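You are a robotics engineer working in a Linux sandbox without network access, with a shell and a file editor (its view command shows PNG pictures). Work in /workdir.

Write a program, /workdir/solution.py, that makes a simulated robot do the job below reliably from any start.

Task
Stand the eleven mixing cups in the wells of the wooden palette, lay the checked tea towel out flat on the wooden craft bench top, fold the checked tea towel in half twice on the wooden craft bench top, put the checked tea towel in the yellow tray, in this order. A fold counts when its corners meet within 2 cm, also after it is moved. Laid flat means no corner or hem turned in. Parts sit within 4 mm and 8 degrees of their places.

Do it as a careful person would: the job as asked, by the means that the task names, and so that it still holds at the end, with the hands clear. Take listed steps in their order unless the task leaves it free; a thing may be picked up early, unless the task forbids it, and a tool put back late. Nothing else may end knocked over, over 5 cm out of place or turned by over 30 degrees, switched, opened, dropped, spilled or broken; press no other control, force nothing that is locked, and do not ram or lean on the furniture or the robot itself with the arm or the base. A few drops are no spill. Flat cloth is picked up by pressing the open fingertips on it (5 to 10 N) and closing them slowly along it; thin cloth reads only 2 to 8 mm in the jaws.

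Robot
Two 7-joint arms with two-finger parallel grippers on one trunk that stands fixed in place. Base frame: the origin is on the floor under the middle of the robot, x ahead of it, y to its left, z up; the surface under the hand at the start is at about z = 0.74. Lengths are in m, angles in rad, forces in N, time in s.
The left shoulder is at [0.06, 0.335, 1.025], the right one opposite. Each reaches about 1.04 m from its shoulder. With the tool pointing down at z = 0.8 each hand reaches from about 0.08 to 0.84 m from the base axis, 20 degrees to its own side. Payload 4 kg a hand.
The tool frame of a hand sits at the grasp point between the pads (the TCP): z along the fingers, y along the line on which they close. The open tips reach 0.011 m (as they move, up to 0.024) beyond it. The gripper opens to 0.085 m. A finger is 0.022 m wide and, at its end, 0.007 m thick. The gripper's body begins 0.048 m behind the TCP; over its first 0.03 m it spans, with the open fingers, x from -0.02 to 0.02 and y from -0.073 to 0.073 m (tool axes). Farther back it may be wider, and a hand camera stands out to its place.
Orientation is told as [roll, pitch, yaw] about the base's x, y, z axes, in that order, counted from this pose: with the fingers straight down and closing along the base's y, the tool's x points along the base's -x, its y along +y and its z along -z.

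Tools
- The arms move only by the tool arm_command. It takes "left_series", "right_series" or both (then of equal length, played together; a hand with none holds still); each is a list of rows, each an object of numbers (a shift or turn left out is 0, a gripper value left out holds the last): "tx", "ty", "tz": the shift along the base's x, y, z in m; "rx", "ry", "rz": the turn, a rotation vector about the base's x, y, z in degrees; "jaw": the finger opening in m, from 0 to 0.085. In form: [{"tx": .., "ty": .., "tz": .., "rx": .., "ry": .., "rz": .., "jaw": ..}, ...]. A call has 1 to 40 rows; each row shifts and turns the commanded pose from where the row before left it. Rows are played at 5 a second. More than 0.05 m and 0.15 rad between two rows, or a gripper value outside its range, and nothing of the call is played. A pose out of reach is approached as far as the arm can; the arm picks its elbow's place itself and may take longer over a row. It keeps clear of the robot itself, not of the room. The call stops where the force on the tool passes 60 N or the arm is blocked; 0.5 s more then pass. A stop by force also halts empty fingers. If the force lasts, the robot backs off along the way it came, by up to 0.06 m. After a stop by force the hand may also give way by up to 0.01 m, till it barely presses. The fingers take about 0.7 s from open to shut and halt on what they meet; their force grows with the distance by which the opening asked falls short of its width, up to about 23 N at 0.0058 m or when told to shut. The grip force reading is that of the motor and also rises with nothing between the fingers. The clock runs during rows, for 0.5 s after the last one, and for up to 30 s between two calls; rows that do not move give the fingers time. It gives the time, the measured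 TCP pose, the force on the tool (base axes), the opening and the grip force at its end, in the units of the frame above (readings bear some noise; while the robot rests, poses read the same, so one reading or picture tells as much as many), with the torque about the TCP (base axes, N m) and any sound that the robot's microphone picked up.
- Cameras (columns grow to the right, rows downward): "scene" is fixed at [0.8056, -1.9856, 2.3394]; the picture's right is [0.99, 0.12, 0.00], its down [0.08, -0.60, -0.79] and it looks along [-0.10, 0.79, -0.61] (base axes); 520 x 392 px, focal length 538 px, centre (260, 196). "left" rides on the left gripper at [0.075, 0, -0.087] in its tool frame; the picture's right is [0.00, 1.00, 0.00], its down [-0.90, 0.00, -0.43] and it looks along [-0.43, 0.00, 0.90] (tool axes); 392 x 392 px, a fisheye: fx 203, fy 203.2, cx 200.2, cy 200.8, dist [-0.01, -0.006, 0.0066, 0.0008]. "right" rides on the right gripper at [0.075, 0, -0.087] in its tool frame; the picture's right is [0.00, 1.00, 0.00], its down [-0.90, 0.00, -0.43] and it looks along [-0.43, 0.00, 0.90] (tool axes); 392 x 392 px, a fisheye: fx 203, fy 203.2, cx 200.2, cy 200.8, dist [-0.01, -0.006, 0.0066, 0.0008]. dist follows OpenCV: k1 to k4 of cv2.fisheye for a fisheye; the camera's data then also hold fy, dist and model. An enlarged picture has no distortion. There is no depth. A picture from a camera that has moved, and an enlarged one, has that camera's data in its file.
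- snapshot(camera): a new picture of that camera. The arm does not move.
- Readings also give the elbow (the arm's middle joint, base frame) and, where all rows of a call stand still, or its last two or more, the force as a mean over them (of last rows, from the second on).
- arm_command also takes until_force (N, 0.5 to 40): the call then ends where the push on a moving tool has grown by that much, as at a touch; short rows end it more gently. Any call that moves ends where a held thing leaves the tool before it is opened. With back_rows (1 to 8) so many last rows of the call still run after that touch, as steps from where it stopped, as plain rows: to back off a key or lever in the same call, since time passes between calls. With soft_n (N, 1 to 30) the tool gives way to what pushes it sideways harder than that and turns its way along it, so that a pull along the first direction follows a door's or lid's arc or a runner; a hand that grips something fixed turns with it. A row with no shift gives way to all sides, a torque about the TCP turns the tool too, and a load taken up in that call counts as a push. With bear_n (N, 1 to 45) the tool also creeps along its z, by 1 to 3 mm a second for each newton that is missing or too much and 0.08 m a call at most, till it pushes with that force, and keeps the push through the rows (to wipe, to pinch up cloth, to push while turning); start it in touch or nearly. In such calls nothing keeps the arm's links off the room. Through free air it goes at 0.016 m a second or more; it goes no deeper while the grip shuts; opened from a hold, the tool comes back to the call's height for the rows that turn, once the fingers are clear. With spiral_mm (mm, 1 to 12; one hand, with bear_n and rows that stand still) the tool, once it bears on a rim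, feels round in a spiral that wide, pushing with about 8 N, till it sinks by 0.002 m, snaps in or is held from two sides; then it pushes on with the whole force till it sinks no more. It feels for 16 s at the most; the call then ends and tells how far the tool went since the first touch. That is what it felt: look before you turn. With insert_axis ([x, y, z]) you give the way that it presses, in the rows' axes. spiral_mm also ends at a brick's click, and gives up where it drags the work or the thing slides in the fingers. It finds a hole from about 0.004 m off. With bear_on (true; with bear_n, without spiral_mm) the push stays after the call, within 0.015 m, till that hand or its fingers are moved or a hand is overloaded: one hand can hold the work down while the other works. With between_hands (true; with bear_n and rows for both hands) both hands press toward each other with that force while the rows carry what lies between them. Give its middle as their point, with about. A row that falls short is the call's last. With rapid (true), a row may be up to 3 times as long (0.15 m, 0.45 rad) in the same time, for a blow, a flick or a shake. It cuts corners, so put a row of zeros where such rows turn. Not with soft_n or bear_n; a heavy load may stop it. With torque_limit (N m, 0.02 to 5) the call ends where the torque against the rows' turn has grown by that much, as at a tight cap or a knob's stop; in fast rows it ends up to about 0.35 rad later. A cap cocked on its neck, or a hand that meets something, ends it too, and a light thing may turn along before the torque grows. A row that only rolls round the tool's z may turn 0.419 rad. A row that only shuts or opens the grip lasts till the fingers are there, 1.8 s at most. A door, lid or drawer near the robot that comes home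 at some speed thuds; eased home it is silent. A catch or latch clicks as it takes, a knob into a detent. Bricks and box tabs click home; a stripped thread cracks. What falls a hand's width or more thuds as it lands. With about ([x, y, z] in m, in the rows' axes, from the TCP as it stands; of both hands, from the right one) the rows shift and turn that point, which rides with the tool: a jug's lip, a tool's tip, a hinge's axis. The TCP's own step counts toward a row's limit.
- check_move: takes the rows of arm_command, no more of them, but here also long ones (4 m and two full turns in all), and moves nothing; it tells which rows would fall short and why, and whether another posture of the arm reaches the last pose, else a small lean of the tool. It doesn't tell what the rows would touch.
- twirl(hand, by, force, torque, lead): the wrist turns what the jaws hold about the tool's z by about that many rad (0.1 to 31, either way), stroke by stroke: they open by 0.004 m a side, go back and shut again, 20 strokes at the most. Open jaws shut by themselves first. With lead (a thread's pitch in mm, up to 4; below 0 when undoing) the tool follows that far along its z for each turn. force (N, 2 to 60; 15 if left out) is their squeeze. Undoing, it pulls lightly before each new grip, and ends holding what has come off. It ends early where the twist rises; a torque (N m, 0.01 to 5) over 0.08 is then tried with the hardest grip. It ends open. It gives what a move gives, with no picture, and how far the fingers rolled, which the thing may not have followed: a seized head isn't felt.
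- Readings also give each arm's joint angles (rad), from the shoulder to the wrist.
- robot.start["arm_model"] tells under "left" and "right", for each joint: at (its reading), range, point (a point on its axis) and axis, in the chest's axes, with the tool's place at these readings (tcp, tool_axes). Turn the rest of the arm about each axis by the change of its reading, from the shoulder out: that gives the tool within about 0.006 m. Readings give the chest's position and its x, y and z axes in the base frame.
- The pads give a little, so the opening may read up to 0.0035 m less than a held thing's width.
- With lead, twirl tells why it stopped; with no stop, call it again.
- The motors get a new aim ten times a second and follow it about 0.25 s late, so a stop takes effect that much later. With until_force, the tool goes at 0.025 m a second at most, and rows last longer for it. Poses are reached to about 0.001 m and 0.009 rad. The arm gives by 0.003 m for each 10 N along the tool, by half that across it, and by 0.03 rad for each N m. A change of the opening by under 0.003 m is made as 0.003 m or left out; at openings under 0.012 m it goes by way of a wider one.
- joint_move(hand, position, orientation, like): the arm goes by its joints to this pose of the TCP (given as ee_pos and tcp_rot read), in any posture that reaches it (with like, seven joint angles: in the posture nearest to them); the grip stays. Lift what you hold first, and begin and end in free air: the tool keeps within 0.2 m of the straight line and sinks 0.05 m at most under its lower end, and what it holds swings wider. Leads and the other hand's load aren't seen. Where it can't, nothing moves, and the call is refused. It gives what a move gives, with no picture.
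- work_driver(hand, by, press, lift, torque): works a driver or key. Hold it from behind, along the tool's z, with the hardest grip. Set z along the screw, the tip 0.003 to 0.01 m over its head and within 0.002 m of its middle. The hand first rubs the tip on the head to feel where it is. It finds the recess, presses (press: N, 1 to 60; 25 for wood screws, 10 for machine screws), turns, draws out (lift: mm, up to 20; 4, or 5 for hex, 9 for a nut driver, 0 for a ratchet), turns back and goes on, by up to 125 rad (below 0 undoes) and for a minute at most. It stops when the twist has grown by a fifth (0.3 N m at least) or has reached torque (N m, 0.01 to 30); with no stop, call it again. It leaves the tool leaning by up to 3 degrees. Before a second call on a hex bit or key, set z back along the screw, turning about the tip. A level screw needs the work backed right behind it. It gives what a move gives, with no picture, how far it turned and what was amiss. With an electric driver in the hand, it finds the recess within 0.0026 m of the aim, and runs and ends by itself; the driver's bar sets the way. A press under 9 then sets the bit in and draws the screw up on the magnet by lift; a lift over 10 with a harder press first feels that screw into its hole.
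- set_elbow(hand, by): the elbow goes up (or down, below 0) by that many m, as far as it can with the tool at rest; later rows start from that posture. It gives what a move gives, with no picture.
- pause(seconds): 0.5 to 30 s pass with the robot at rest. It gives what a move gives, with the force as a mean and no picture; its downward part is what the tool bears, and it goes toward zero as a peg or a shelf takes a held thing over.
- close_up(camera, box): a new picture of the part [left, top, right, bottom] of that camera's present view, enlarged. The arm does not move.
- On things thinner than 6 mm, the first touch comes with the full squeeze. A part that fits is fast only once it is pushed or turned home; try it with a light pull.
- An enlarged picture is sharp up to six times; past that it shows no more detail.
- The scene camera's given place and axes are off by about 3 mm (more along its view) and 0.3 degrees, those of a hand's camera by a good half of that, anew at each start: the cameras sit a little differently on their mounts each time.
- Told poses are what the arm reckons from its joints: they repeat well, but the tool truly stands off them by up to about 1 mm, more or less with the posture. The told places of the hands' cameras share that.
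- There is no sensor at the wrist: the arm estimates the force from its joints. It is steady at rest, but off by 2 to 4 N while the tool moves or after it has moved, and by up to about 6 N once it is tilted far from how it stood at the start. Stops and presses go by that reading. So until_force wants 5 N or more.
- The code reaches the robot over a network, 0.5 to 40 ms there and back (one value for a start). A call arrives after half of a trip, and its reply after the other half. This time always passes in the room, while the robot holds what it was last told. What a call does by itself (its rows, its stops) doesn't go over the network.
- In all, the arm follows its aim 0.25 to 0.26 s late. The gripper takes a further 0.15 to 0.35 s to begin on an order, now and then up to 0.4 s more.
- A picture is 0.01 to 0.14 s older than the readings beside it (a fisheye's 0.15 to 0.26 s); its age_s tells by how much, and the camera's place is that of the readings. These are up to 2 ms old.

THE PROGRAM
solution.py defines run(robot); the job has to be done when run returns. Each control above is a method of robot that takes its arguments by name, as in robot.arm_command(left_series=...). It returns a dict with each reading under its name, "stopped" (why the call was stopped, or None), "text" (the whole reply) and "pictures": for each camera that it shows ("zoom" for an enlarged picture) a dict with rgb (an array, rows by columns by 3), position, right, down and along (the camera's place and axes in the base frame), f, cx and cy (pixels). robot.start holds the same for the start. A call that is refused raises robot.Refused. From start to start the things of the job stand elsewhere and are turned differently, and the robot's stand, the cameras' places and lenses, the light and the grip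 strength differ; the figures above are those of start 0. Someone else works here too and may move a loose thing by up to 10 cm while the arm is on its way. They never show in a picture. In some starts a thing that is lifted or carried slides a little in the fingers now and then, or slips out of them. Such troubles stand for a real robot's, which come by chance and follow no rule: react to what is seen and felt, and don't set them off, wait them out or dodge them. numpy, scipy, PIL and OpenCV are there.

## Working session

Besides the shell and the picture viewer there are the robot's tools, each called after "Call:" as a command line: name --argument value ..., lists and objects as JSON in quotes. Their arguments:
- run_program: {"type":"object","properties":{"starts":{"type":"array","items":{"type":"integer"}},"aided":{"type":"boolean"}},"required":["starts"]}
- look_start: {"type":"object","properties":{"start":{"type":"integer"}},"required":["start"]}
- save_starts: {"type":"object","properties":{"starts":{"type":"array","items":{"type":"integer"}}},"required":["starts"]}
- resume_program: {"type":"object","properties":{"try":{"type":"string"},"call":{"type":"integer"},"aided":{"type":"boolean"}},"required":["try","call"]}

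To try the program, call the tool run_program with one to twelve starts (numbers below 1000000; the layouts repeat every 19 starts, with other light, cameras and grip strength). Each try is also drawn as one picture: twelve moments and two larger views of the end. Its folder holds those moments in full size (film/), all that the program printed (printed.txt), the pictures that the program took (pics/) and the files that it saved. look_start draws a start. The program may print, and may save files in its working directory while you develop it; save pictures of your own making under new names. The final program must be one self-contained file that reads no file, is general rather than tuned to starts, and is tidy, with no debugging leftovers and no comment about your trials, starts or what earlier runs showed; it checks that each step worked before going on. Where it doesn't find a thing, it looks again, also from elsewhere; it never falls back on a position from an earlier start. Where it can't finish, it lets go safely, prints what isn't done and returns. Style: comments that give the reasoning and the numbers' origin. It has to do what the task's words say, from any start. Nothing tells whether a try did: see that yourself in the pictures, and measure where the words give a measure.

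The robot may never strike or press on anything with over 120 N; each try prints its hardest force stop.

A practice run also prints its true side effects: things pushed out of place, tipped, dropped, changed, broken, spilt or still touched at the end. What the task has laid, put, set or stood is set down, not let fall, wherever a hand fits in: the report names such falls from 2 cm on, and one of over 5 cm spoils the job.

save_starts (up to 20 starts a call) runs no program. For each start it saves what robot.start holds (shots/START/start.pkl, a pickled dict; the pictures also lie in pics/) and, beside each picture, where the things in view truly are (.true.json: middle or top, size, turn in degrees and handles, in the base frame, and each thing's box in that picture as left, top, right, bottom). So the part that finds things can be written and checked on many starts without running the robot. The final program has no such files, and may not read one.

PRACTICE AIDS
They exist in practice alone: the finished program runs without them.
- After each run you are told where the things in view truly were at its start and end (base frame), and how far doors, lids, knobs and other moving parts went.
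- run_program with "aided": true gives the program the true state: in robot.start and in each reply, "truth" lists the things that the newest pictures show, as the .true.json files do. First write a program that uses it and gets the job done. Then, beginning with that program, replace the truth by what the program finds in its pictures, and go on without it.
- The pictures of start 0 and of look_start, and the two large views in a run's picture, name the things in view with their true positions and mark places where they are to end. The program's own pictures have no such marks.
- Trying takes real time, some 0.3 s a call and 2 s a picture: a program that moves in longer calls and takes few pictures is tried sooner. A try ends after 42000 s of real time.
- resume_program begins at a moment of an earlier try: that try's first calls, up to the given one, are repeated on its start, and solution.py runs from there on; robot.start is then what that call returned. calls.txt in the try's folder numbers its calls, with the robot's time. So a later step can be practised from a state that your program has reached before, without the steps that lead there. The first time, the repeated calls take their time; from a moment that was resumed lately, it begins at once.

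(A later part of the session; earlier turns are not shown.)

Call:
run_program --starts '[703,704,705,706,707,708,709,710,711,712,713,714]' --aided true

```text
start 703: the program ran to its end; ended at 1622 s after 1073 calls; force stops 0; side effects: towel tray was pushed out of place; picture: runs/074_start703/film.png
truly, at the start (base frame, m): mixing cup middle [0.408, -0.211, 0.764], turned -147.0 degrees; mixing cup middle [0.354, -0.295, 0.756], turned 93.0 degrees; mixing cup middle [0.403, -0.363, 0.764], turned 1.0 degrees; mixing cup middle [0.418, -0.429, 0.764], turned -90.0 degrees; mixing cup middle [0.587, -0.161, 0.756], turned -178.0 degrees; mixing cup middle [0.474, -0.33, 0.764], turned -90.0 degrees; mixing cup middle [0.478, -0.422, 0.764], turned 21.0 degrees; mixing cup middle [0.483, -0.229, 0.764], turned 86.0 degrees; mixing cup middle [0.53, -0.297, 0.764], turned -90.0 degrees; mixing cup middle [0.53, -0.363, 0.764], turned -90.0 degrees; mixing cup middle [0.53, -0.429, 0.764], turned -90.0 degrees; checked tea towel middle [0.595, -0.036, 0.759], its own corners [[0.561, -0.076, 0.741], [0.527, 0.037, 0.741], [0.594, 0.078, 0.742], [0.683, -0.137, 0.741]], 30% lying open; wooden craft bench top top [0.745, -0.005, 0.74], turned -90.0 degrees; towel tray top [0.608, 0.261, 0.744], turned -85.0 degrees; yellow tray middle [0.608, 0.261, 0.752], turned -85.0 degrees; cup board middle [0.56, -0.33, 0.748], turned -90.0 degrees
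truly, at the end (base frame, m): mixing cup middle [0.603, -0.407, 0.769], turned -147.0 degrees; mixing cup middle [0.603, -0.251, 0.769], turned -179.0 degrees; mixing cup middle [0.603, -0.355, 0.769], turned 1.0 degrees; mixing cup middle [0.651, -0.277, 0.769], turned -90.0 degrees; mixing cup middle [0.603, -0.303, 0.769], turned 34.0 degrees; mixing cup middle [0.651, -0.329, 0.769], turned -90.0 degrees; mixing cup middle [0.651, -0.381, 0.769], turned 22.0 degrees; mixing cup middle [0.698, -0.252, 0.769], turned 86.0 degrees; mixing cup middle [0.699, -0.408, 0.769], turned -90.0 degrees; mixing cup middle [0.699, -0.356, 0.769], turned -90.0 degrees; mixing cup middle [0.698, -0.304, 0.769], turned -90.0 degrees; checked tea towel middle [0.678, 0.057, 0.749], its own corners [[0.717, 0.293, 0.758], [0.56, -0.028, 0.741], [0.731, -0.185, 0.744], [0.604, 0.143, 0.741]], 41% lying open; wooden craft bench top top [0.745, -0.005, 0.74], turned -90.0 degrees; towel tray top [0.608, 0.427, 0.744], turned -90.0 degrees; yellow tray middle [0.608, 0.427, 0.752], turned -90.0 degrees
Trying again, because the right hand holds no cloth.
Done: stand the cups in the wells.
Done: lay the towel out flat.
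Done: fold the towel twice.
Done: put the towel in the tray.
Trying again, because the left hand holds no cloth.
Trying again, because the right hand holds no cloth.
Trying again, because stopped in row 11 (left hand): the held thing left the tool; the commanded pose is now the measured one.
Trying again, because the left hand holds no cloth.
Trying again, because the corners of the first fold do not meet.
Trying again, because the corners of the folded towel do not meet.

start 704: the program ran to its end; ended at 1764 s after 1249 calls; force stops 0; side effects: towel tray was pushed out of place; picture: runs/074_start704/film.png
truly, at the start (base frame, m): mixing cup middle [0.463, -0.306, 0.764], turned 117.0 degrees; mixing cup middle [0.418, -0.397, 0.764], turned -90.0 degrees; mixing cup middle [0.418, -0.463, 0.764], turned -90.0 degrees; mixing cup middle [0.416, -0.52, 0.764], turned 84.0 degrees; mixing cup middle [0.608, -0.579, 0.758], turned -169.0 degrees; mixing cup middle [0.474, -0.43, 0.764], turned -90.0 degrees; mixing cup middle [0.474, -0.496, 0.764], turned -90.0 degrees; mixing cup middle [0.355, -0.315, 0.756], turned -91.0 degrees; mixing cup middle [0.53, -0.397, 0.764], turned -90.0 degrees; mixing cup middle [0.53, -0.463, 0.764], turned -90.0 degrees; mixing cup middle [0.53, -0.529, 0.764], turned -90.0 degrees; checked tea towel middle [0.646, -0.134, 0.757], its own corners [[0.622, -0.179, 0.741], [0.564, -0.06, 0.741], [0.603, -0.065, 0.759], [0.772, -0.184, 0.741]], 29% lying open; wooden craft bench top top [0.745, -0.105, 0.74], turned -90.0 degrees; towel tray top [0.544, 0.139, 0.744], turned -90.0 degrees; cup board middle [0.56, -0.43, 0.748], turned -90.0 degrees; wooden palette middle [0.65, -0.43, 0.758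], turned -90.0 degrees
truly, at the end (base frame, m): mixing cup middle [0.65, -0.429, 0.769], turned 116.0 degrees; mixing cup middle [0.602, -0.507, 0.769], turned -90.0 degrees; mixing cup middle [0.651, -0.378, 0.769], turned -44.0 degrees; mixing cup middle [0.602, -0.456, 0.769], turned 83.0 degrees; mixing cup middle [0.602, -0.404, 0.769], turned -170.0 degrees; mixing cup middle [0.65, -0.482, 0.769], turned -90.0 degrees; mixing cup middle [0.698, -0.352, 0.769], turned -90.0 degrees; mixing cup middle [0.602, -0.351, 0.769], turned 0.0 degrees; mixing cup middle [0.697, -0.508, 0.769], turned -90.0 degrees; mixing cup middle [0.697, -0.456, 0.769], turned -90.0 degrees; mixing cup middle [0.699, -0.404, 0.769], turned -90.0 degrees; checked tea towel middle [0.477, -0.042, 0.743], its own corners [[0.565, 0.111, 0.748], [0.555, 0.079, 0.741], [0.564, -0.195, 0.745], [0.576, -0.177, 0.752]], 50% lying open; wooden craft bench top top [0.745, -0.105, 0.74], turned -90.0 degrees; towel tray top [0.544, 0.358, 0.744], turned -90.0 degrees; yellow tray middle [0.544, 0.358, 0.752], turned -90.0 degrees
Trying again, because the right hand holds no cloth.
Trying again, because the right hand holds no cloth.
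Trying again, because the corners of the folded towel do not meet.
Done: stand the cups in the wells.
Done: lay the towel out flat.
Done: fold the towel twice.
Done: put the towel in the tray.
Trying again, because right hand out of reach, approached as far as the arm can: row 8 (row 8: the arm would meet the other arm; short by 0.077 m and 0.087 rad).
Trying again, because right hand out of reach, approached as far as the arm can: row 8 (row 8: the arm would meet the other arm; short by 0.077 m and 0.087 rad).
Trying again, because the corners of the first fold do not meet.
Trying again, because the corners of the first fold do not meet.

start 705: the program ran to its end; ended at 1606 s after 1065 calls; force stops 0; side effects: towel tray was pushed out of place; picture: runs/074_start705/film.png
truly, at the start (base frame, m): mixing cup middle [0.368, -0.381, 0.764], turned -90.0 degrees; mixing cup middle [0.368, -0.447, 0.764], turned -90.0 degrees; mixing cup middle [0.336, -0.522, 0.764], turned 130.0 degrees; mixing cup middle [0.368, -0.579, 0.764], turned -90.0 degrees; mixing cup middle [0.424, -0.414, 0.764], turned -90.0 degrees; mixing cup middle [0.424, -0.48, 0.764], turned -90.0 degrees; mixing cup middle [0.424, -0.546, 0.764], turned -90.0 degrees; mixing cup middle [0.427, -0.349, 0.764], turned -12.0 degrees; mixing cup middle [0.48, -0.447, 0.764], turned -90.0 degrees; mixing cup middle [0.48, -0.513, 0.764], turned -90.0 degrees; mixing cup middle [0.474, -0.596, 0.764], turned -4.0 degrees; checked tea towel middle [0.599, -0.192, 0.761], its own corners [[0.572, -0.221, 0.741], [0.534, -0.13, 0.776], [0.591, -0.073, 0.741], [0.679, -0.294, 0.741]], 28% lying open; wooden craft bench top top [0.695, -0.155, 0.74], turned -90.0 degrees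; towel tray top [0.519, 0.185, 0.744], turned -82.0 degrees; yellow tray middle [0.519, 0.185, 0.752], turned -82.0 degrees; cup board middle [0.51, -0.48, 0.748], turned -90.0 degrees
truly, at the end (base frame, m): mixing cup middle [0.6, -0.428, 0.769], turned -90.0 degrees; mixing cup middle [0.552, -0.558, 0.769], turned -90.0 degrees; mixing cup middle [0.552, -0.454, 0.769], turned 131.0 degrees; mixing cup middle [0.553, -0.506, 0.769], turned -90.0 degrees; mixing cup middle [0.649, -0.402, 0.769], turned -90.0 degrees; mixing cup middle [0.601, -0.48, 0.769], turned -90.0 degrees; mixing cup middle [0.6, -0.532, 0.769], turned -90.0 degrees; mixing cup middle [0.649, -0.454, 0.769], turned -12.0 degrees; mixing cup middle [0.552, -0.402, 0.769], turned -87.0 degrees; mixing cup middle [0.648, -0.558, 0.769], turned -90.0 degrees; mixing cup middle [0.648, -0.505, 0.769], turned -4.0 degrees; checked tea towel middle [0.65, -0.047, 0.747], its own corners [[0.674, 0.179, 0.741], [0.596, -0.134, 0.754], [0.67, -0.271, 0.76], [0.506, 0.045, 0.741]], 53% lying open; wooden craft bench top top [0.695, -0.155, 0.74], turned -90.0 degrees; towel tray top [0.518, 0.357, 0.744], turned -90.0 degrees; yellow tray middle [0.518, 0.357, 0.752], turned -90.0 degrees
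Done: stand the cups in the wells.
Done: lay the towel out flat.
Done: fold the towel twice.
Done: put the towel in the tray.
Trying again, because right hand out of reach, approached as far as the arm can: row 9 (row 9: the arm would meet the other arm; short by 0.064 m and 0.087 rad).
Trying again, because right hand out of reach, approached as far as the arm can: row 9 (row 9: the arm would meet the other arm; short by 0.063 m and 0.087 rad).
Trying again, because stopped in row 10 (left hand): the held thing left the tool; the commanded pose is now the measured one.
Trying again, because the left hand holds no cloth.

start 706: the program ran to its end; ended at 1654 s after 1147 calls; force stops 0; side effects: none; picture: runs/074_start706/film.png
truly, at the start (base frame, m): mixing cup middle [0.558, -0.28, 0.758], turned 146.0 degrees; mixing cup middle [0.418, -0.397, 0.764], turned -90.0 degrees; mixing cup middle [0.418, -0.463, 0.764], turned -90.0 degrees; mixing cup middle [0.396, -0.524, 0.764], turned -11.0 degrees; mixing cup middle [0.482, -0.3, 0.764], turned -10.0 degrees; mixing cup middle [0.474, -0.43, 0.764], turned -90.0 degrees; mixing cup middle [0.474, -0.496, 0.764], turned -90.0 degrees; mixing cup middle [0.47, -0.55, 0.764], turned 97.0 degrees; mixing cup middle [0.53, -0.397, 0.764], turned -90.0 degrees; mixing cup middle [0.53, -0.463, 0.764], turned -90.0 degrees; mixing cup middle [0.53, -0.529, 0.764], turned -90.0 degrees; checked tea towel middle [0.65, -0.147, 0.76], its own corners [[0.618, -0.178, 0.741], [0.562, -0.067, 0.756], [0.619, -0.065, 0.742], [0.757, -0.226, 0.741]], 31% lying open; wooden craft bench top top [0.745, -0.105, 0.74], turned -90.0 degrees; towel tray top [0.588, 0.241, 0.744], turned -85.0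 degrees; cup board middle [0.56, -0.43, 0.748], turned -90.0 degrees; yellow tray middle [0.588, 0.241, 0.752], turned -85.0 degrees
truly, at the end (base frame, m): mixing cup middle [0.602, -0.351, 0.769], turned 141.0 degrees; mixing cup middle [0.602, -0.455, 0.769], turned -90.0 degrees; mixing cup middle [0.603, -0.507, 0.769], turned -90.0 degrees; mixing cup middle [0.602, -0.404, 0.769], turned -11.0 degrees; mixing cup middle [0.699, -0.351, 0.769], turned -9.0 degrees; mixing cup middle [0.651, -0.43, 0.769], turned -90.0 degrees; mixing cup middle [0.651, -0.481, 0.769], turned -44.0 degrees; mixing cup middle [0.651, -0.378, 0.769], turned 97.0 degrees; mixing cup middle [0.698, -0.456, 0.769], turned -90.0 degrees; mixing cup middle [0.698, -0.508, 0.769], turned -90.0 degrees; mixing cup middle [0.698, -0.403, 0.769], turned -90.0 degrees; checked tea towel middle [0.595, 0.243, 0.748], its own corners [[0.697, 0.18, 0.747], [0.693, 0.184, 0.745], [0.696, 0.188, 0.756], [0.691, 0.18, 0.757]], 26% lying open; wooden craft bench top top [0.745, -0.105, 0.74], turned -90.0 degrees; towel tray top [0.589, 0.242, 0.744], turned -85.0 degrees; cup board middle [0.56, -0.43, 0.748], turned -90.0 degrees; wooden palette middle [0.65, -0.43, 0.758], turned -90.0 degrees
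Trying again, because the left hand holds no cloth.
Trying again, because the corners of the folded towel do not meet.
Done: stand the cups in the wells.
Done: lay the towel out flat.
Done: fold the towel twice.
Done: put the towel in the tray.

start 707: the program ran to its end; ended at 1554 s after 1089 calls; force stops 0; side effects: none; picture: runs/074_start707/film.png
truly, at the start (base frame, m): mixing cup middle [0.355, -0.293, 0.756], turned 95.0 degrees; mixing cup middle [0.45, -0.326, 0.764], turned -92.0 degrees; mixing cup middle [0.407, -0.406, 0.764], turned 35.0 degrees; mixing cup middle [0.393, -0.484, 0.764], turned -5.0 degrees; mixing cup middle [0.472, -0.266, 0.764], turned -44.0 degrees; mixing cup middle [0.478, -0.398, 0.764], turned 11.0 degrees; mixing cup middle [0.471, -0.491, 0.764], turned 134.0 degrees; mixing cup middle [0.53, -0.281, 0.764], turned -90.0 degrees; mixing cup middle [0.53, -0.347, 0.764], turned -90.0 degrees; mixing cup middle [0.53, -0.413, 0.764], turned -90.0 degrees; mixing cup middle [0.53, -0.479, 0.764], turned -90.0 degrees; checked tea towel middle [0.58, -0.103, 0.755], its own corners [[0.546, -0.114, 0.741], [0.549, 0.009, 0.742], [0.574, -0.009, 0.766], [0.675, -0.221, 0.741]], 31% lying open; wooden craft bench top top [0.745, -0.055, 0.74], turned -90.0 degrees; towel tray top [0.562, 0.213, 0.744], turned -103.0 degrees; cup board middle [0.56, -0.38, 0.748], turned -90.0 degrees; wooden palette middle [0.65, -0.38, 0.758], turned -90.0 degrees
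truly, at the end (base frame, m): mixing cup middle [0.603, -0.354, 0.769], turned -175.0 degrees; mixing cup middle [0.651, -0.327, 0.769], turned -92.0 degrees; mixing cup middle [0.603, -0.458, 0.769], turned 35.0 degrees; mixing cup middle [0.603, -0.406, 0.769], turned -4.0 degrees; mixing cup middle [0.651, -0.431, 0.769], turned -43.0 degrees; mixing cup middle [0.699, -0.302, 0.769], turned 6.0 degrees; mixing cup middle [0.651, -0.38, 0.769], turned 134.0 degrees; mixing cup middle [0.698, -0.406, 0.769], turned -90.0 degrees; mixing cup middle [0.603, -0.302, 0.769], turned -88.0 degrees; mixing cup middle [0.698, -0.457, 0.769], turned -90.0 degrees; mixing cup middle [0.698, -0.354, 0.769], turned -90.0 degrees; checked tea towel middle [0.546, -0.02, 0.746], its own corners [[0.395, -0.195, 0.746], [0.41, 0.134, 0.742], [0.675, 0.081, 0.741], [0.683, -0.202, 0.752]], 76% lying open; wooden craft bench top top [0.745, -0.055, 0.74], turned -90.0 degrees; towel tray top [0.562, 0.213, 0.744], turned -103.0 degrees; cup board middle [0.56, -0.38, 0.748], turned -90.0 degrees; wooden palette middle [0.65, -0.38, 0.758], turned -90.0 degrees
Trying again, because stopped in row 12 (right hand): the held thing left the tool; the commanded pose is now the measured one.
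Trying again, because the right hand holds no cloth.
Trying again, because stopped in row 1 (left hand): the held thing left the tool; the commanded pose is now the measured one.
Trying again, because the corners of the folded towel do not meet.
Trying again, because stopped in row 10 (right hand): the held thing left the tool; the commanded pose is now the measured one.
Trying again, because the left hand holds no cloth.
Trying again, because the two hands find no room on the towel.
Trying again, because the two hands find no room on the towel.
Trying again, because the two hands find no room on the towel.
Trying again, because the two hands find no room on the towel.
Trying again, because the two hands find no room on the towel.
Trying again, because the two hands find no room on the towel.
Trying again, because the two hands find no room on the towel.
Trying again, because the two hands find no room on the towel.
Trying again, because the two hands find no room on the towel.
Done: stand the cups in the wells.
Done: lay the towel out flat.
NOT done: fold the towel twice.
NOT done: put the towel in the tray.

start 708: the program ran to its end; ended at 1545 s after 1040 calls; force stops 0; side effects: towel tray was pushed out of place; picture: runs/074_start708/film.png
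truly, at the start (base frame, m): mixing cup middle [0.368, -0.331, 0.764], turned -90.0 degrees; mixing cup middle [0.368, -0.397, 0.764], turned -90.0 degrees; mixing cup middle [0.336, -0.478, 0.764], turned -91.0 degrees; mixing cup middle [0.368, -0.529, 0.764], turned -90.0 degrees; mixing cup middle [0.422, -0.309, 0.764], turned -26.0 degrees; mixing cup middle [0.428, -0.379, 0.764], turned -16.0 degrees; mixing cup middle [0.416, -0.549, 0.764], turned 102.0 degrees; mixing cup middle [0.48, -0.331, 0.764], turned -90.0 degrees; mixing cup middle [0.48, -0.397, 0.764], turned -90.0 degrees; mixing cup middle [0.417, -0.488, 0.764], turned 96.0 degrees; mixing cup middle [0.48, -0.529, 0.764], turned -90.0 degrees; checked tea towel middle [0.54, -0.084, 0.758], its own corners [[0.523, -0.113, 0.741], [0.479, 0.004, 0.741], [0.54, 0.028, 0.741], [0.642, -0.193, 0.741]], 28% lying open; wooden craft bench top top [0.695, -0.105, 0.74], turned -90.0 degrees; towel tray top [0.502, 0.22, 0.744], turned -77.0 degrees; cup board middle [0.51, -0.43, 0.748], turned -90.0 degrees; wooden palette middle [0.6, -0.43, 0.758], turned -90.0 degrees
truly, at the end (base frame, m): mixing cup middle [0.553, -0.404, 0.769], turned -89.0 degrees; mixing cup middle [0.552, -0.352, 0.769], turned -91.0 degrees; mixing cup middle [0.648, -0.352, 0.769], turned -11.0 degrees; mixing cup middle [0.601, -0.378, 0.769], turned 101.0 degrees; mixing cup middle [0.599, -0.43, 0.769], turned 96.0 degrees; mixing cup middle [0.649, -0.404, 0.769], turned -86.0 degrees; checked tea towel middle [0.658, -0.009, 0.745], its own corners [[0.703, -0.25, 0.749], [0.561, 0.062, 0.741], [0.706, 0.235, 0.741], [0.552, -0.1, 0.741]], 51% lying open; wooden craft bench top top [0.695, -0.105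, 0.74], turned -90.0 degrees; towel tray top [0.501, 0.357, 0.744], turned -90.0 degrees; yellow tray middle [0.501, 0.357, 0.752], turned -90.0 degrees
Trying again, because stopped in row 20 (left hand): the held thing left the tool; the commanded pose is now the measured one.
Trying again, because the corners of the folded towel do not meet.
Trying again, because the corners of the first fold do not meet.
Trying again, because the corners of the folded towel do not meet.

start 709: the program ran to its end; ended at 1544 s after 947 calls; force stops 0; side effects: towel tray was pushed out of place; picture: runs/074_start709/film.png
truly, at the start (base frame, m): mixing cup middle [0.37, -0.241, 0.758], turned -164.0 degrees; mixing cup middle [0.418, -0.297, 0.764], turned -90.0 degrees; mixing cup middle [0.429, -0.344, 0.764], turned -93.0 degrees; mixing cup middle [0.418, -0.429, 0.764], turned -90.0 degrees; mixing cup middle [0.476, -0.244, 0.764], turned -93.0 degrees; mixing cup middle [0.474, -0.33, 0.764], turned -90.0 degrees; mixing cup middle [0.474, -0.396, 0.764], turned -90.0 degrees; mixing cup middle [0.459, -0.493, 0.756], turned 177.0 degrees; mixing cup middle [0.53, -0.297, 0.764], turned -90.0 degrees; mixing cup middle [0.53, -0.363, 0.764], turned -90.0 degrees; mixing cup middle [0.53, -0.429, 0.764], turned -90.0 degrees; checked tea towel middle [0.577, -0.058, 0.756], its own corners [[0.531, -0.104, 0.741], [0.517, 0.024, 0.741], [0.614, 0.053, 0.741], [0.62, -0.137, 0.741]], 29% lying open; wooden craft bench top top [0.745, -0.005, 0.74], turned -90.0 degrees; towel tray top [0.552, 0.28, 0.744], turned -86.0 degrees; yellow tray middle [0.552, 0.28, 0.752], turned -86.0 degrees; cup board middle [0.56, -0.33, 0.748], turned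 -90.0 degrees
truly, at the end (base frame, m): mixing cup middle [0.603, -0.406, 0.769], turned -90.0 degrees; checked tea towel middle [0.676, 0.088, 0.748], its own corners [[0.737, -0.154, 0.741], [0.621, 0.167, 0.743], [0.707, 0.334, 0.743], [0.519, -0.002, 0.754]], 52% lying open; wooden craft bench top top [0.745, -0.005, 0.74], turned -90.0 degrees; towel tray top [0.552, 0.426, 0.744], turned -90.0 degrees; yellow tray middle [0.552, 0.426, 0.752], turned -90.0 degrees
Trying again, because the hand holds no cup.
Trying again, because the right hand holds no cloth.
Trying again, because the right hand holds no cloth.
Trying again, because the corners of the folded towel do not meet.
Trying again, because stopped in row 2 (left hand): the held thing left the tool; the commanded pose is now the measured one.
Trying again, because the left hand holds no cloth.

start 710: the program ran to its end; ended at 1440 s after 1001 calls; force stops 0; side effects: none; picture: runs/074_start710/film.png
truly, at the start (base frame, m): mixing cup middle [0.345, -0.265, 0.756], turned -15.0 degrees; mixing cup middle [0.306, -0.384, 0.756], turned -84.0 degrees; mixing cup middle [0.302, -0.48, 0.756], turned 67.0 degrees; mixing cup middle [0.345, -0.532, 0.764], turned -67.0 degrees; mixing cup middle [0.447, -0.341, 0.764], turned -95.0 degrees; mixing cup middle [0.402, -0.417, 0.764], turned 132.0 degrees; mixing cup middle [0.424, -0.496, 0.764], turned -90.0 degrees; mixing cup middle [0.473, -0.281, 0.758], turned -147.0 degrees; mixing cup middle [0.48, -0.397, 0.764], turned -90.0 degrees; mixing cup middle [0.48, -0.463, 0.764], turned -90.0 degrees; mixing cup middle [0.48, -0.529, 0.764], turned -90.0 degrees; checked tea towel middle [0.537, -0.111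, 0.758], its own corners [[0.526, -0.122, 0.741], [0.477, -0.033, 0.741], [0.52, -0.011, 0.749], [0.627, -0.195, 0.741]], 30% lying open; wooden craft bench top top [0.695, -0.105, 0.74], turned -90.0 degrees; towel tray top [0.548, 0.223, 0.744], turned -116.0 degrees; cup board middle [0.51, -0.43, 0.748], turned -90.0 degrees; yellow tray middle [0.548, 0.223, 0.752], turned -116.0 degrees
truly, at the end (base frame, m): mixing cup middle [0.551, -0.455, 0.769], turned 101.0 degrees; mixing cup middle [0.552, -0.403, 0.769], turned 78.0 degrees; mixing cup middle [0.553, -0.352, 0.769], turned 99.0 degrees; mixing cup middle [0.601, -0.377, 0.769], turned -70.0 degrees; mixing cup middle [0.648, -0.351, 0.769], turned -95.0 degrees; mixing cup middle [0.6, -0.429, 0.769], turned 133.0 degrees; mixing cup middle [0.6, -0.481, 0.769], turned -90.0 degrees; mixing cup middle [0.552, -0.508, 0.769], turned 37.0 degrees; mixing cup middle [0.648, -0.455, 0.769], turned -90.0 degrees; mixing cup middle [0.648, -0.507, 0.769], turned -90.0 degrees; mixing cup middle [0.649, -0.403, 0.769], turned -90.0 degrees; checked tea towel middle [0.554, 0.221, 0.749], its own corners [[0.616, 0.12, 0.751], [0.613, 0.119, 0.747], [0.619, 0.119, 0.746], [0.615, 0.13, 0.745]], 25% lying open; wooden craft bench top top [0.695, -0.105, 0.74], turned -90.0 degrees; towel tray top [0.548, 0.224, 0.744], turned -115.0 degrees; cup board middle [0.51, -0.43, 0.748], turned -90.0 degrees; wooden palette middle [0.6, -0.43, 0.758], turned -90.0 degrees
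Trying again, because the corners of the folded towel do not meet.
Trying again, because the corners of the folded towel do not meet.
Trying again, because the left hand holds no cloth.
Trying again, because the corners of the first fold do not meet.
Done: stand the cups in the wells.
Done: lay the towel out flat.
Done: fold the towel twice.
Done: put the towel in the tray.

start 711: the program ran to its end; ended at 1435 s after 986 calls; force stops 0; side effects: none; picture: runs/074_start711/film.png
truly, at the start (base frame, m): mixing cup middle [0.413, -0.396, 0.764], turned -87.0 degrees; mixing cup middle [0.418, -0.447, 0.764], turned -90.0 degrees; mixing cup middle [0.418, -0.513, 0.764], turned -90.0 degrees; mixing cup middle [0.418, -0.579, 0.764], turned -90.0 degrees; mixing cup middle [0.474, -0.414, 0.764], turned -90.0 degrees; mixing cup middle [0.474, -0.48, 0.764], turned -90.0 degrees; mixing cup middle [0.474, -0.546, 0.764], turned -90.0 degrees; mixing cup middle [0.539, -0.359, 0.764], turned 171.0 degrees; mixing cup middle [0.534, -0.467, 0.764], turned -54.0 degrees; mixing cup middle [0.469, -0.598, 0.764], turned -20.0 degrees; mixing cup middle [0.53, -0.579, 0.764], turned -90.0 degrees; checked tea towel middle [0.652, -0.197, 0.759], its own corners [[0.615, -0.238, 0.741], [0.587, -0.115, 0.741], [0.631, -0.101, 0.741], [0.739, -0.264, 0.741]], 32% lying open; wooden craft bench top top [0.745, -0.155, 0.74], turned -90.0 degrees; towel tray top [0.614, 0.079, 0.744], turned -119.0 degrees; cup board middle [0.56, -0.48, 0.748], turned -90.0 degrees; yellow tray middle [0.614, 0.079, 0.752], turned -119.0 degrees
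truly, at the end (base frame, m): mixing cup middle [0.603, -0.402, 0.769], turned -87.0 degrees; mixing cup middle [0.602, -0.506, 0.769], turned -44.0 degrees; mixing cup middle [0.603, -0.558, 0.769], turned -90.0 degrees; mixing cup middle [0.602, -0.454, 0.769], turned -90.0 degrees; mixing cup middle [0.699, -0.402, 0.769], turned -90.0 degrees; mixing cup middle [0.65, -0.532, 0.769], turned -90.0 degrees; mixing cup middle [0.651, -0.48, 0.769], turned -45.0 degrees; mixing cup middle [0.699, -0.557, 0.769], turned 177.0 degrees; mixing cup middle [0.698, -0.506, 0.769], turned -53.0 degrees; mixing cup middle [0.65, -0.428, 0.769], turned -20.0 degrees; mixing cup middle [0.698, -0.454, 0.769], turned -90.0 degrees; checked tea towel middle [0.617, 0.092, 0.748], its own corners [[0.666, -0.012, 0.745], [0.672, -0.008, 0.755], [0.666, -0.019, 0.753], [0.674, -0.004, 0.755]], 26% lying open; wooden craft bench top top [0.745, -0.155, 0.74], turned -90.0 degrees; towel tray top [0.614, 0.081, 0.744], turned -119.0 degrees; cup board middle [0.56, -0.48, 0.748], turned -90.0 degrees; wooden palette middle [0.65, -0.48, 0.758], turned -90.0 degrees
Trying again, because the right hand holds no cloth.
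Trying again, because the corners of the folded towel do not meet.
Done: stand the cups in the wells.
Done: lay the towel out flat.
Done: fold the towel twice.
Done: put the towel in the tray.

start 712: the program ran to its end; ended at 1640 s after 1088 calls; force stops 0; side effects: towel tray was pushed out of place; picture: runs/074_start712/film.png
truly, at the start (base frame, m): mixing cup middle [0.318, -0.331, 0.764], turned -90.0 degrees; mixing cup middle [0.318, -0.397, 0.764], turned -90.0 degrees; mixing cup middle [0.255, -0.47, 0.756], turned -90.0 degrees; mixing cup middle [0.318, -0.529, 0.764], turned -90.0 degrees; mixing cup middle [0.374, -0.324, 0.764], turned 180.0 degrees; mixing cup middle [0.441, -0.506, 0.764], turned 73.0 degrees; mixing cup middle [0.374, -0.496, 0.764], turned -90.0 degrees; mixing cup middle [0.43, -0.296, 0.764], turned 91.0 degrees; mixing cup middle [0.43, -0.397, 0.764], turned -90.0 degrees; mixing cup middle [0.42, -0.45, 0.764], turned -179.0 degrees; mixing cup middle [0.389, -0.548, 0.764], turned 99.0 degrees; checked tea towel middle [0.537, -0.16, 0.757], its own corners [[0.498, -0.223, 0.741], [0.468, -0.08, 0.741], [0.525, -0.077, 0.741], [0.665, -0.236, 0.741]], 32% lying open; wooden craft bench top top [0.645, -0.105, 0.74], turned -90.0 degrees; towel tray top [0.43, 0.187, 0.744], turned -87.0 degrees; cup board middle [0.46, -0.43, 0.748], turned -90.0 degrees; wooden palette middle [0.55, -0.43, 0.758], turned -90.0 degrees
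truly, at the end (base frame, m): mixing cup middle [0.502, -0.404, 0.769], turned -90.0 degrees; mixing cup middle [0.503, -0.456, 0.769], turned -90.0 degrees; mixing cup middle [0.503, -0.352, 0.769], turned -34.0 degrees; mixing cup middle [0.502, -0.508, 0.769], turned -90.0 degrees; mixing cup middle [0.55, -0.378, 0.769], turned -180.0 degrees; mixing cup middle [0.599, -0.509, 0.769], turned 72.0 degrees; mixing cup middle [0.55, -0.43, 0.769], turned -96.0 degrees; mixing cup middle [0.598, -0.404, 0.769], turned 91.0 degrees; mixing cup middle [0.599, -0.456, 0.769], turned -120.0 degrees; mixing cup middle [0.598, -0.353, 0.769], turned -179.0 degrees; mixing cup middle [0.549, -0.482, 0.769], turned 129.0 degrees; checked tea towel middle [0.476, -0.123, 0.745], its own corners [[0.559, -0.21, 0.742], [0.568, -0.193, 0.756], [0.567, -0.186, 0.741], [0.574, -0.18, 0.741]], 27% lying open; wooden craft bench top top [0.645, -0.105, 0.74], turned -90.0 degrees; towel tray top [0.43, 0.357, 0.744], turned -90.0 degrees; yellow tray middle [0.43, 0.357, 0.752], turned -90.0 degrees
Trying again, because the corners of the folded towel do not meet.
Trying again, because stopped in row 2 (right hand): the held thing left the tool; the commanded pose is now the measured one.
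Trying again, because the corners of the folded towel do not meet.
Trying again, because stopped in row 12 (left hand): the held thing left the tool; the commanded pose is now the measured one.
Trying again, because the corners of the folded towel do not meet.

start 713: the program ran to its end; ended at 1803 s after 1212 calls; force stops 0; side effects: none; picture: runs/074_start713/film.png
truly, at the start (base frame, m): mixing cup middle [0.418, -0.381, 0.764], turned -90.0 degrees; mixing cup middle [0.418, -0.447, 0.764], turned -90.0 degrees; mixing cup middle [0.418, -0.513, 0.764], turned -90.0 degrees; mixing cup middle [0.418, -0.579, 0.764], turned -90.0 degrees; mixing cup middle [0.478, -0.315, 0.756], turned -177.0 degrees; mixing cup middle [0.474, -0.48, 0.764], turned -90.0 degrees; mixing cup middle [0.474, -0.546, 0.764], turned -90.0 degrees; mixing cup middle [0.53, -0.381, 0.764], turned -90.0 degrees; mixing cup middle [0.53, -0.447, 0.764], turned -90.0 degrees; mixing cup middle [0.478, -0.423, 0.764], turned 105.0 degrees; mixing cup middle [0.53, -0.579, 0.764], turned -90.0 degrees; checked tea towel middle [0.652, -0.183, 0.757], its own corners [[0.614, -0.223, 0.741], [0.572, -0.1, 0.753], [0.622, -0.093, 0.741], [0.783, -0.215, 0.741]], 32% lying open; wooden craft bench top top [0.745, -0.155, 0.74], turned -90.0 degrees; towel tray top [0.548, 0.173, 0.744], turned -84.0 degrees; cup board middle [0.56, -0.48, 0.748], turned -90.0 degrees; wooden palette middle [0.65, -0.48, 0.758], turned -90.0 degrees
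truly, at the end (base frame, m): mixing cup middle [0.603, -0.453, 0.769], turned -90.0 degrees; mixing cup middle [0.602, -0.557, 0.769], turned -90.0 degrees; mixing cup middle [0.65, -0.428, 0.769], turned -90.0 degrees; mixing cup middle [0.602, -0.505, 0.769], turned -90.0 degrees; mixing cup middle [0.602, -0.401, 0.769], turned 53.0 degrees; mixing cup middle [0.651, -0.479, 0.769], turned -85.0 degrees; mixing cup middle [0.651, -0.531, 0.769], turned -90.0 degrees; mixing cup middle [0.699, -0.505, 0.769], turned -95.0 degrees; mixing cup middle [0.698, -0.557, 0.769], turned -90.0 degrees; mixing cup middle [0.699, -0.401, 0.769], turned 74.0 degrees; mixing cup middle [0.699, -0.453, 0.769], turned -90.0 degrees; checked tea towel middle [0.548, 0.183, 0.748], its own corners [[0.654, 0.139, 0.752], [0.649, 0.118, 0.748], [0.652, 0.122, 0.746], [0.645, 0.124, 0.745]], 27% lying open; wooden craft bench top top [0.745, -0.155, 0.74], turned -90.0 degrees; towel tray top [0.549, 0.174, 0.744], turned -84.0 degrees; yellow tray middle [0.549, 0.174, 0.752], turned -84.0 degrees; cup board middle [0.56, -0.48, 0.748], turned -90.0 degrees
Trying again, because stopped in row 8 (right hand): the held thing left the tool; the commanded pose is now the measured one.
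Done: stand the cups in the wells.
Done: lay the towel out flat.
Done: fold the towel twice.
Done: put the towel in the tray.
Trying again, because the left hand holds no cloth.
Trying again, because stopped in row 2 (right hand): the held thing left the tool; the commanded pose is now the measured one.

start 714: the program ran to its end; ended at 1653 s after 1077 calls; force stops 0; side effects: towel tray was pushed out of place; picture: runs/074_start714/film.png
truly, at the start (base frame, m): mixing cup middle [0.368, -0.381, 0.764], turned -90.0 degrees; mixing cup middle [0.304, -0.443, 0.756], turned -91.0 degrees; mixing cup middle [0.372, -0.501, 0.764], turned 5.0 degrees; mixing cup middle [0.368, -0.579, 0.764], turned -90.0 degrees; mixing cup middle [0.424, -0.414, 0.764], turned -90.0 degrees; mixing cup middle [0.424, -0.48, 0.764], turned -90.0 degrees; mixing cup middle [0.424, -0.546, 0.764], turned -90.0 degrees; mixing cup middle [0.421, -0.363, 0.764], turned -1.0 degrees; mixing cup middle [0.48, -0.447, 0.764], turned -90.0 degrees; mixing cup middle [0.48, -0.513, 0.764], turned -90.0 degrees; mixing cup middle [0.48, -0.579, 0.764], turned -90.0 degrees; checked tea towel middle [0.561, -0.141, 0.757], its own corners [[0.527, -0.194, 0.745], [0.498, -0.045, 0.741], [0.529, -0.031, 0.758], [0.681, -0.23, 0.741]], 31% lying open; wooden craft bench top top [0.695, -0.155, 0.74], turned -90.0 degrees; towel tray top [0.507, 0.115, 0.744], turned -62.0 degrees; yellow tray middle [0.507, 0.115, 0.752], turned -62.0 degrees; cup board middle [0.51, -0.48, 0.748], turned -90.0 degrees
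truly, at the end (base frame, m): mixing cup middle [0.552, -0.505, 0.769], turned -90.0 degrees; mixing cup middle [0.552, -0.403, 0.769], turned 72.0 degrees; mixing cup middle [0.553, -0.557, 0.769], turned 4.0 degrees; mixing cup middle [0.552, -0.454, 0.769], turned -90.0 degrees; mixing cup middle [0.649, -0.401, 0.769], turned -45.0 degrees; mixing cup middle [0.6, -0.48, 0.769], turned -90.0 degrees; mixing cup middle [0.601, -0.532, 0.769], turned -90.0 degrees; mixing cup middle [0.6, -0.428, 0.769], turned -1.0 degrees; mixing cup middle [0.647, -0.453, 0.769], turned -90.0 degrees; mixing cup middle [0.649, -0.557, 0.769], turned -90.0 degrees; mixing cup middle [0.649, -0.505, 0.769], turned -90.0 degrees; checked tea towel middle [0.674, -0.045, 0.746], its own corners [[0.68, -0.289, 0.746], [0.554, 0.037, 0.741], [0.739, 0.195, 0.743], [0.596, -0.132, 0.752]], 44% lying open; wooden craft bench top top [0.695, -0.155, 0.74], turned -90.0 degrees; towel tray top [0.507, 0.356, 0.744], turned -90.0 degrees; yellow tray middle [0.507, 0.356, 0.752], turned -90.0 degrees
Done: stand the cups in the wells.
Done: lay the towel out flat.
Done: fold the towel twice.
Done: put the towel in the tray.
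Trying again, because right hand out of reach, approached as far as the arm can: row 8 (row 8: the arm would meet the other arm; short by 0.07 m and 0.087 rad).
Trying again, because right hand out of reach, approached as far as the arm can: row 8 (row 8: the arm would meet the other arm; short by 0.082 m and 0.105 rad).
Trying again, because right hand out of reach, approached as far as the arm can: row 8 (row 8: the arm would meet the other arm; short by 0.082 m and 0.105 rad).
Trying again, because stopped in row 2 (left hand): the held thing left the tool; the commanded pose is now the measured one.
Trying again, because stopped in row 13 (left hand): the held thing left the tool; the commanded pose is now the measured one.
Trying again, because the right hand holds no cloth.
Trying again, because stopped in row 13 (right hand): the held thing left the tool; the commanded pose is now the measured one.
```

```bash
cd /workdir; for d in runs/074_start*; do echo "=== $d"; grep -E "FLAT|== fold 1|RESULT|strip longer|layers|TROUBLE (the corners|the once|the hands do|the two)|JOB END|CUPS|== carry|END budget|CRASH" $d/log.txt | sed 's/array//g' | awk '!(/layers/ && $0==last){print} {if(/layers/)last=$0}' | cut -c1-130 | awk '{k=$0; sub(/^\[[^]]*\] */,"",k); if(k!=p)print; p=k}' > /tmp/$(basename $d).txt; wc -l /tmp/$(basename $d).txt; done; cat /tmp/074_start703.txt /tmp/074_start708.txt
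```

```text
=== runs/074_start703
33 /tmp/074_start703.txt
=== runs/074_start704
38 /tmp/074_start704.txt
=== runs/074_start705
21 /tmp/074_start705.txt
=== runs/074_start706
28 /tmp/074_start706.txt
=== runs/074_start707
46 /tmp/074_start707.txt
=== runs/074_start708
22 /tmp/074_start708.txt
=== runs/074_start709
10 /tmp/074_start709.txt
=== runs/074_start710
40 /tmp/074_start710.txt
=== runs/074_start711
28 /tmp/074_start711.txt
=== runs/074_start712
26 /tmp/074_start712.txt
=== runs/074_start713
54 /tmp/074_start713.txt
=== runs/074_start714
21 /tmp/074_start714.txt
[242 306s 341r] CUPS 11 True 0.0014 [0.769] 0
[348 457s 856r] FLAT
[348 457s 856r] == fold 1 -90 [ 1. -1.]
[364 488s 1040r] RESULT [ 2. 11.] share 0.517 body [4. 4.] box [ 6. 10.]
[364 488s 1040r]   strip longer 0.2 leftward 2.9
[394 536s 1268r]   layers [[2.0, 2.0], [-1.0, -9.0], [-1.0, -1.0]]
[394 536s 1268r] RESULT est 10.7
[394 536s 1268r] RESULT [ 8.  9. 15.] share 0.259 body [3. 3.] box [7. 6.]
[417 562s 1301r]   layers [[2.0, 2.0], [-2.0, -8.0], [-2.0, -0.0]]
[417 562s 1301r] RESULT est 10.3
[417 562s 1301r] RESULT [ 8.  9. 15.] share 0.26 body [3. 3.] box [8. 6.]
[417 562s 1301r] == carry
[439 596s 1535r]   layers [[2.0, 2.0], [-1.0, -12.0], [-1.0, -12.0]]
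[439 596s 1535r] RESULT est 13.2
[439 596s 1535r] RESULT [ 3. 10. 18.] share 0.253 body [1. 1.] box [6. 4.]
[462 620s 1589r]   layers [[2.0, 2.0], [-1.0, -12.0], [-1.0, -11.0]]
[462 620s 1589r] RESULT est 14.2
[462 620s 1589r] RESULT [ 3. 10. 18.] share 0.254 body [1. 1.] box [7. 4.]
[480 630s 1604r] CUPS 11 True 0.0014 [0.769] 0
[480 630s 1604r] JOB END
[801 1162s 4154r] FLAT
[801 1162s 4154r] == fold 1 1 [-1.  5.]
[817 1194s 4299r] RESULT [16. 25.] share 0.51 body [-2.  8.] box [ 3. 17.]
[817 1194s 4299r] TROUBLE the corners of the first fold do not meet
[857 1243s 4449r] FLAT
[857 1243s 4449r] == fold 1 1 [ 2. -2.]
[873 1270s 4573r] RESULT [ 8. 19.] share 0.513 body [1. 6.] box [ 4. 12.]
[873 1270s 4573r]   strip longer -2.7 leftward 7.4
[902 1315s 4746r]   layers [[2.0, 2.0], [0.0, -17.0], [0.0, 1.0]]
[902 1315s 4746r] RESULT est 19.0
[902 1315s 4746r] RESULT [ 5. 15. 37.] share 0.264 body [7. 2.] box [16.  6.]
[902 1315s 4746r] TROUBLE the corners of the folded towel do not meet
[1073 1621s 6517r] END budget
[206 235s 282r] CUPS 11 True 0.0022 [0.769] 0
[363 469s 1370r] FLAT
[363 469s 1370r] == fold 1 89 [0. 0.]
[379 505s 1618r] RESULT [11. 21.] share 0.516 body [6. 1.] box [ 8. 12.]
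[379 505s 1618r]   strip longer -0.1 leftward 3.7
[409 552s 1842r]   layers [[2.0, 2.0], [-12.0, 16.0], [-3.0, 30.0]]
[409 552s 1842r] RESULT est 28.7
[409 552s 1842r] RESULT [22. 61. 85.] share 0.227 body [-16.   3.] box [-13.   9.]
[409 552s 1842r] TROUBLE the corners of the folded towel do not meet
[548 747s 2748r] FLAT
[548 747s 2748r] == fold 1 -90 [-3.  5.]
[565 783s 2889r] RESULT [19. 35.] share 0.519 body [1. 8.] box [ 5. 17.]
[565 783s 2889r] TROUBLE the corners of the first fold do not meet
[747 1048s 3949r] FLAT
[747 1048s 3949r] == fold 1 -89 [0. 2.]
[763 1080s 4105r] RESULT [17. 31.] share 0.517 body [5. 1.] box [ 7. 11.]
[763 1080s 4105r]   strip longer -1.1 leftward -10.9
[793 1127s 4281r]   layers [[2.0, 2.0], [-10.0, -3.0], [2.0, 12.0]]
[793 1127s 4281r] RESULT est 18.7
[793 1127s 4281r] RESULT [ 6. 21. 34.] share 0.256 body [-0.  5.] box [ 4. 13.]
[793 1127s 4281r] TROUBLE the corners of the folded towel do not meet
[1040 1545s 6795r] END budget
```

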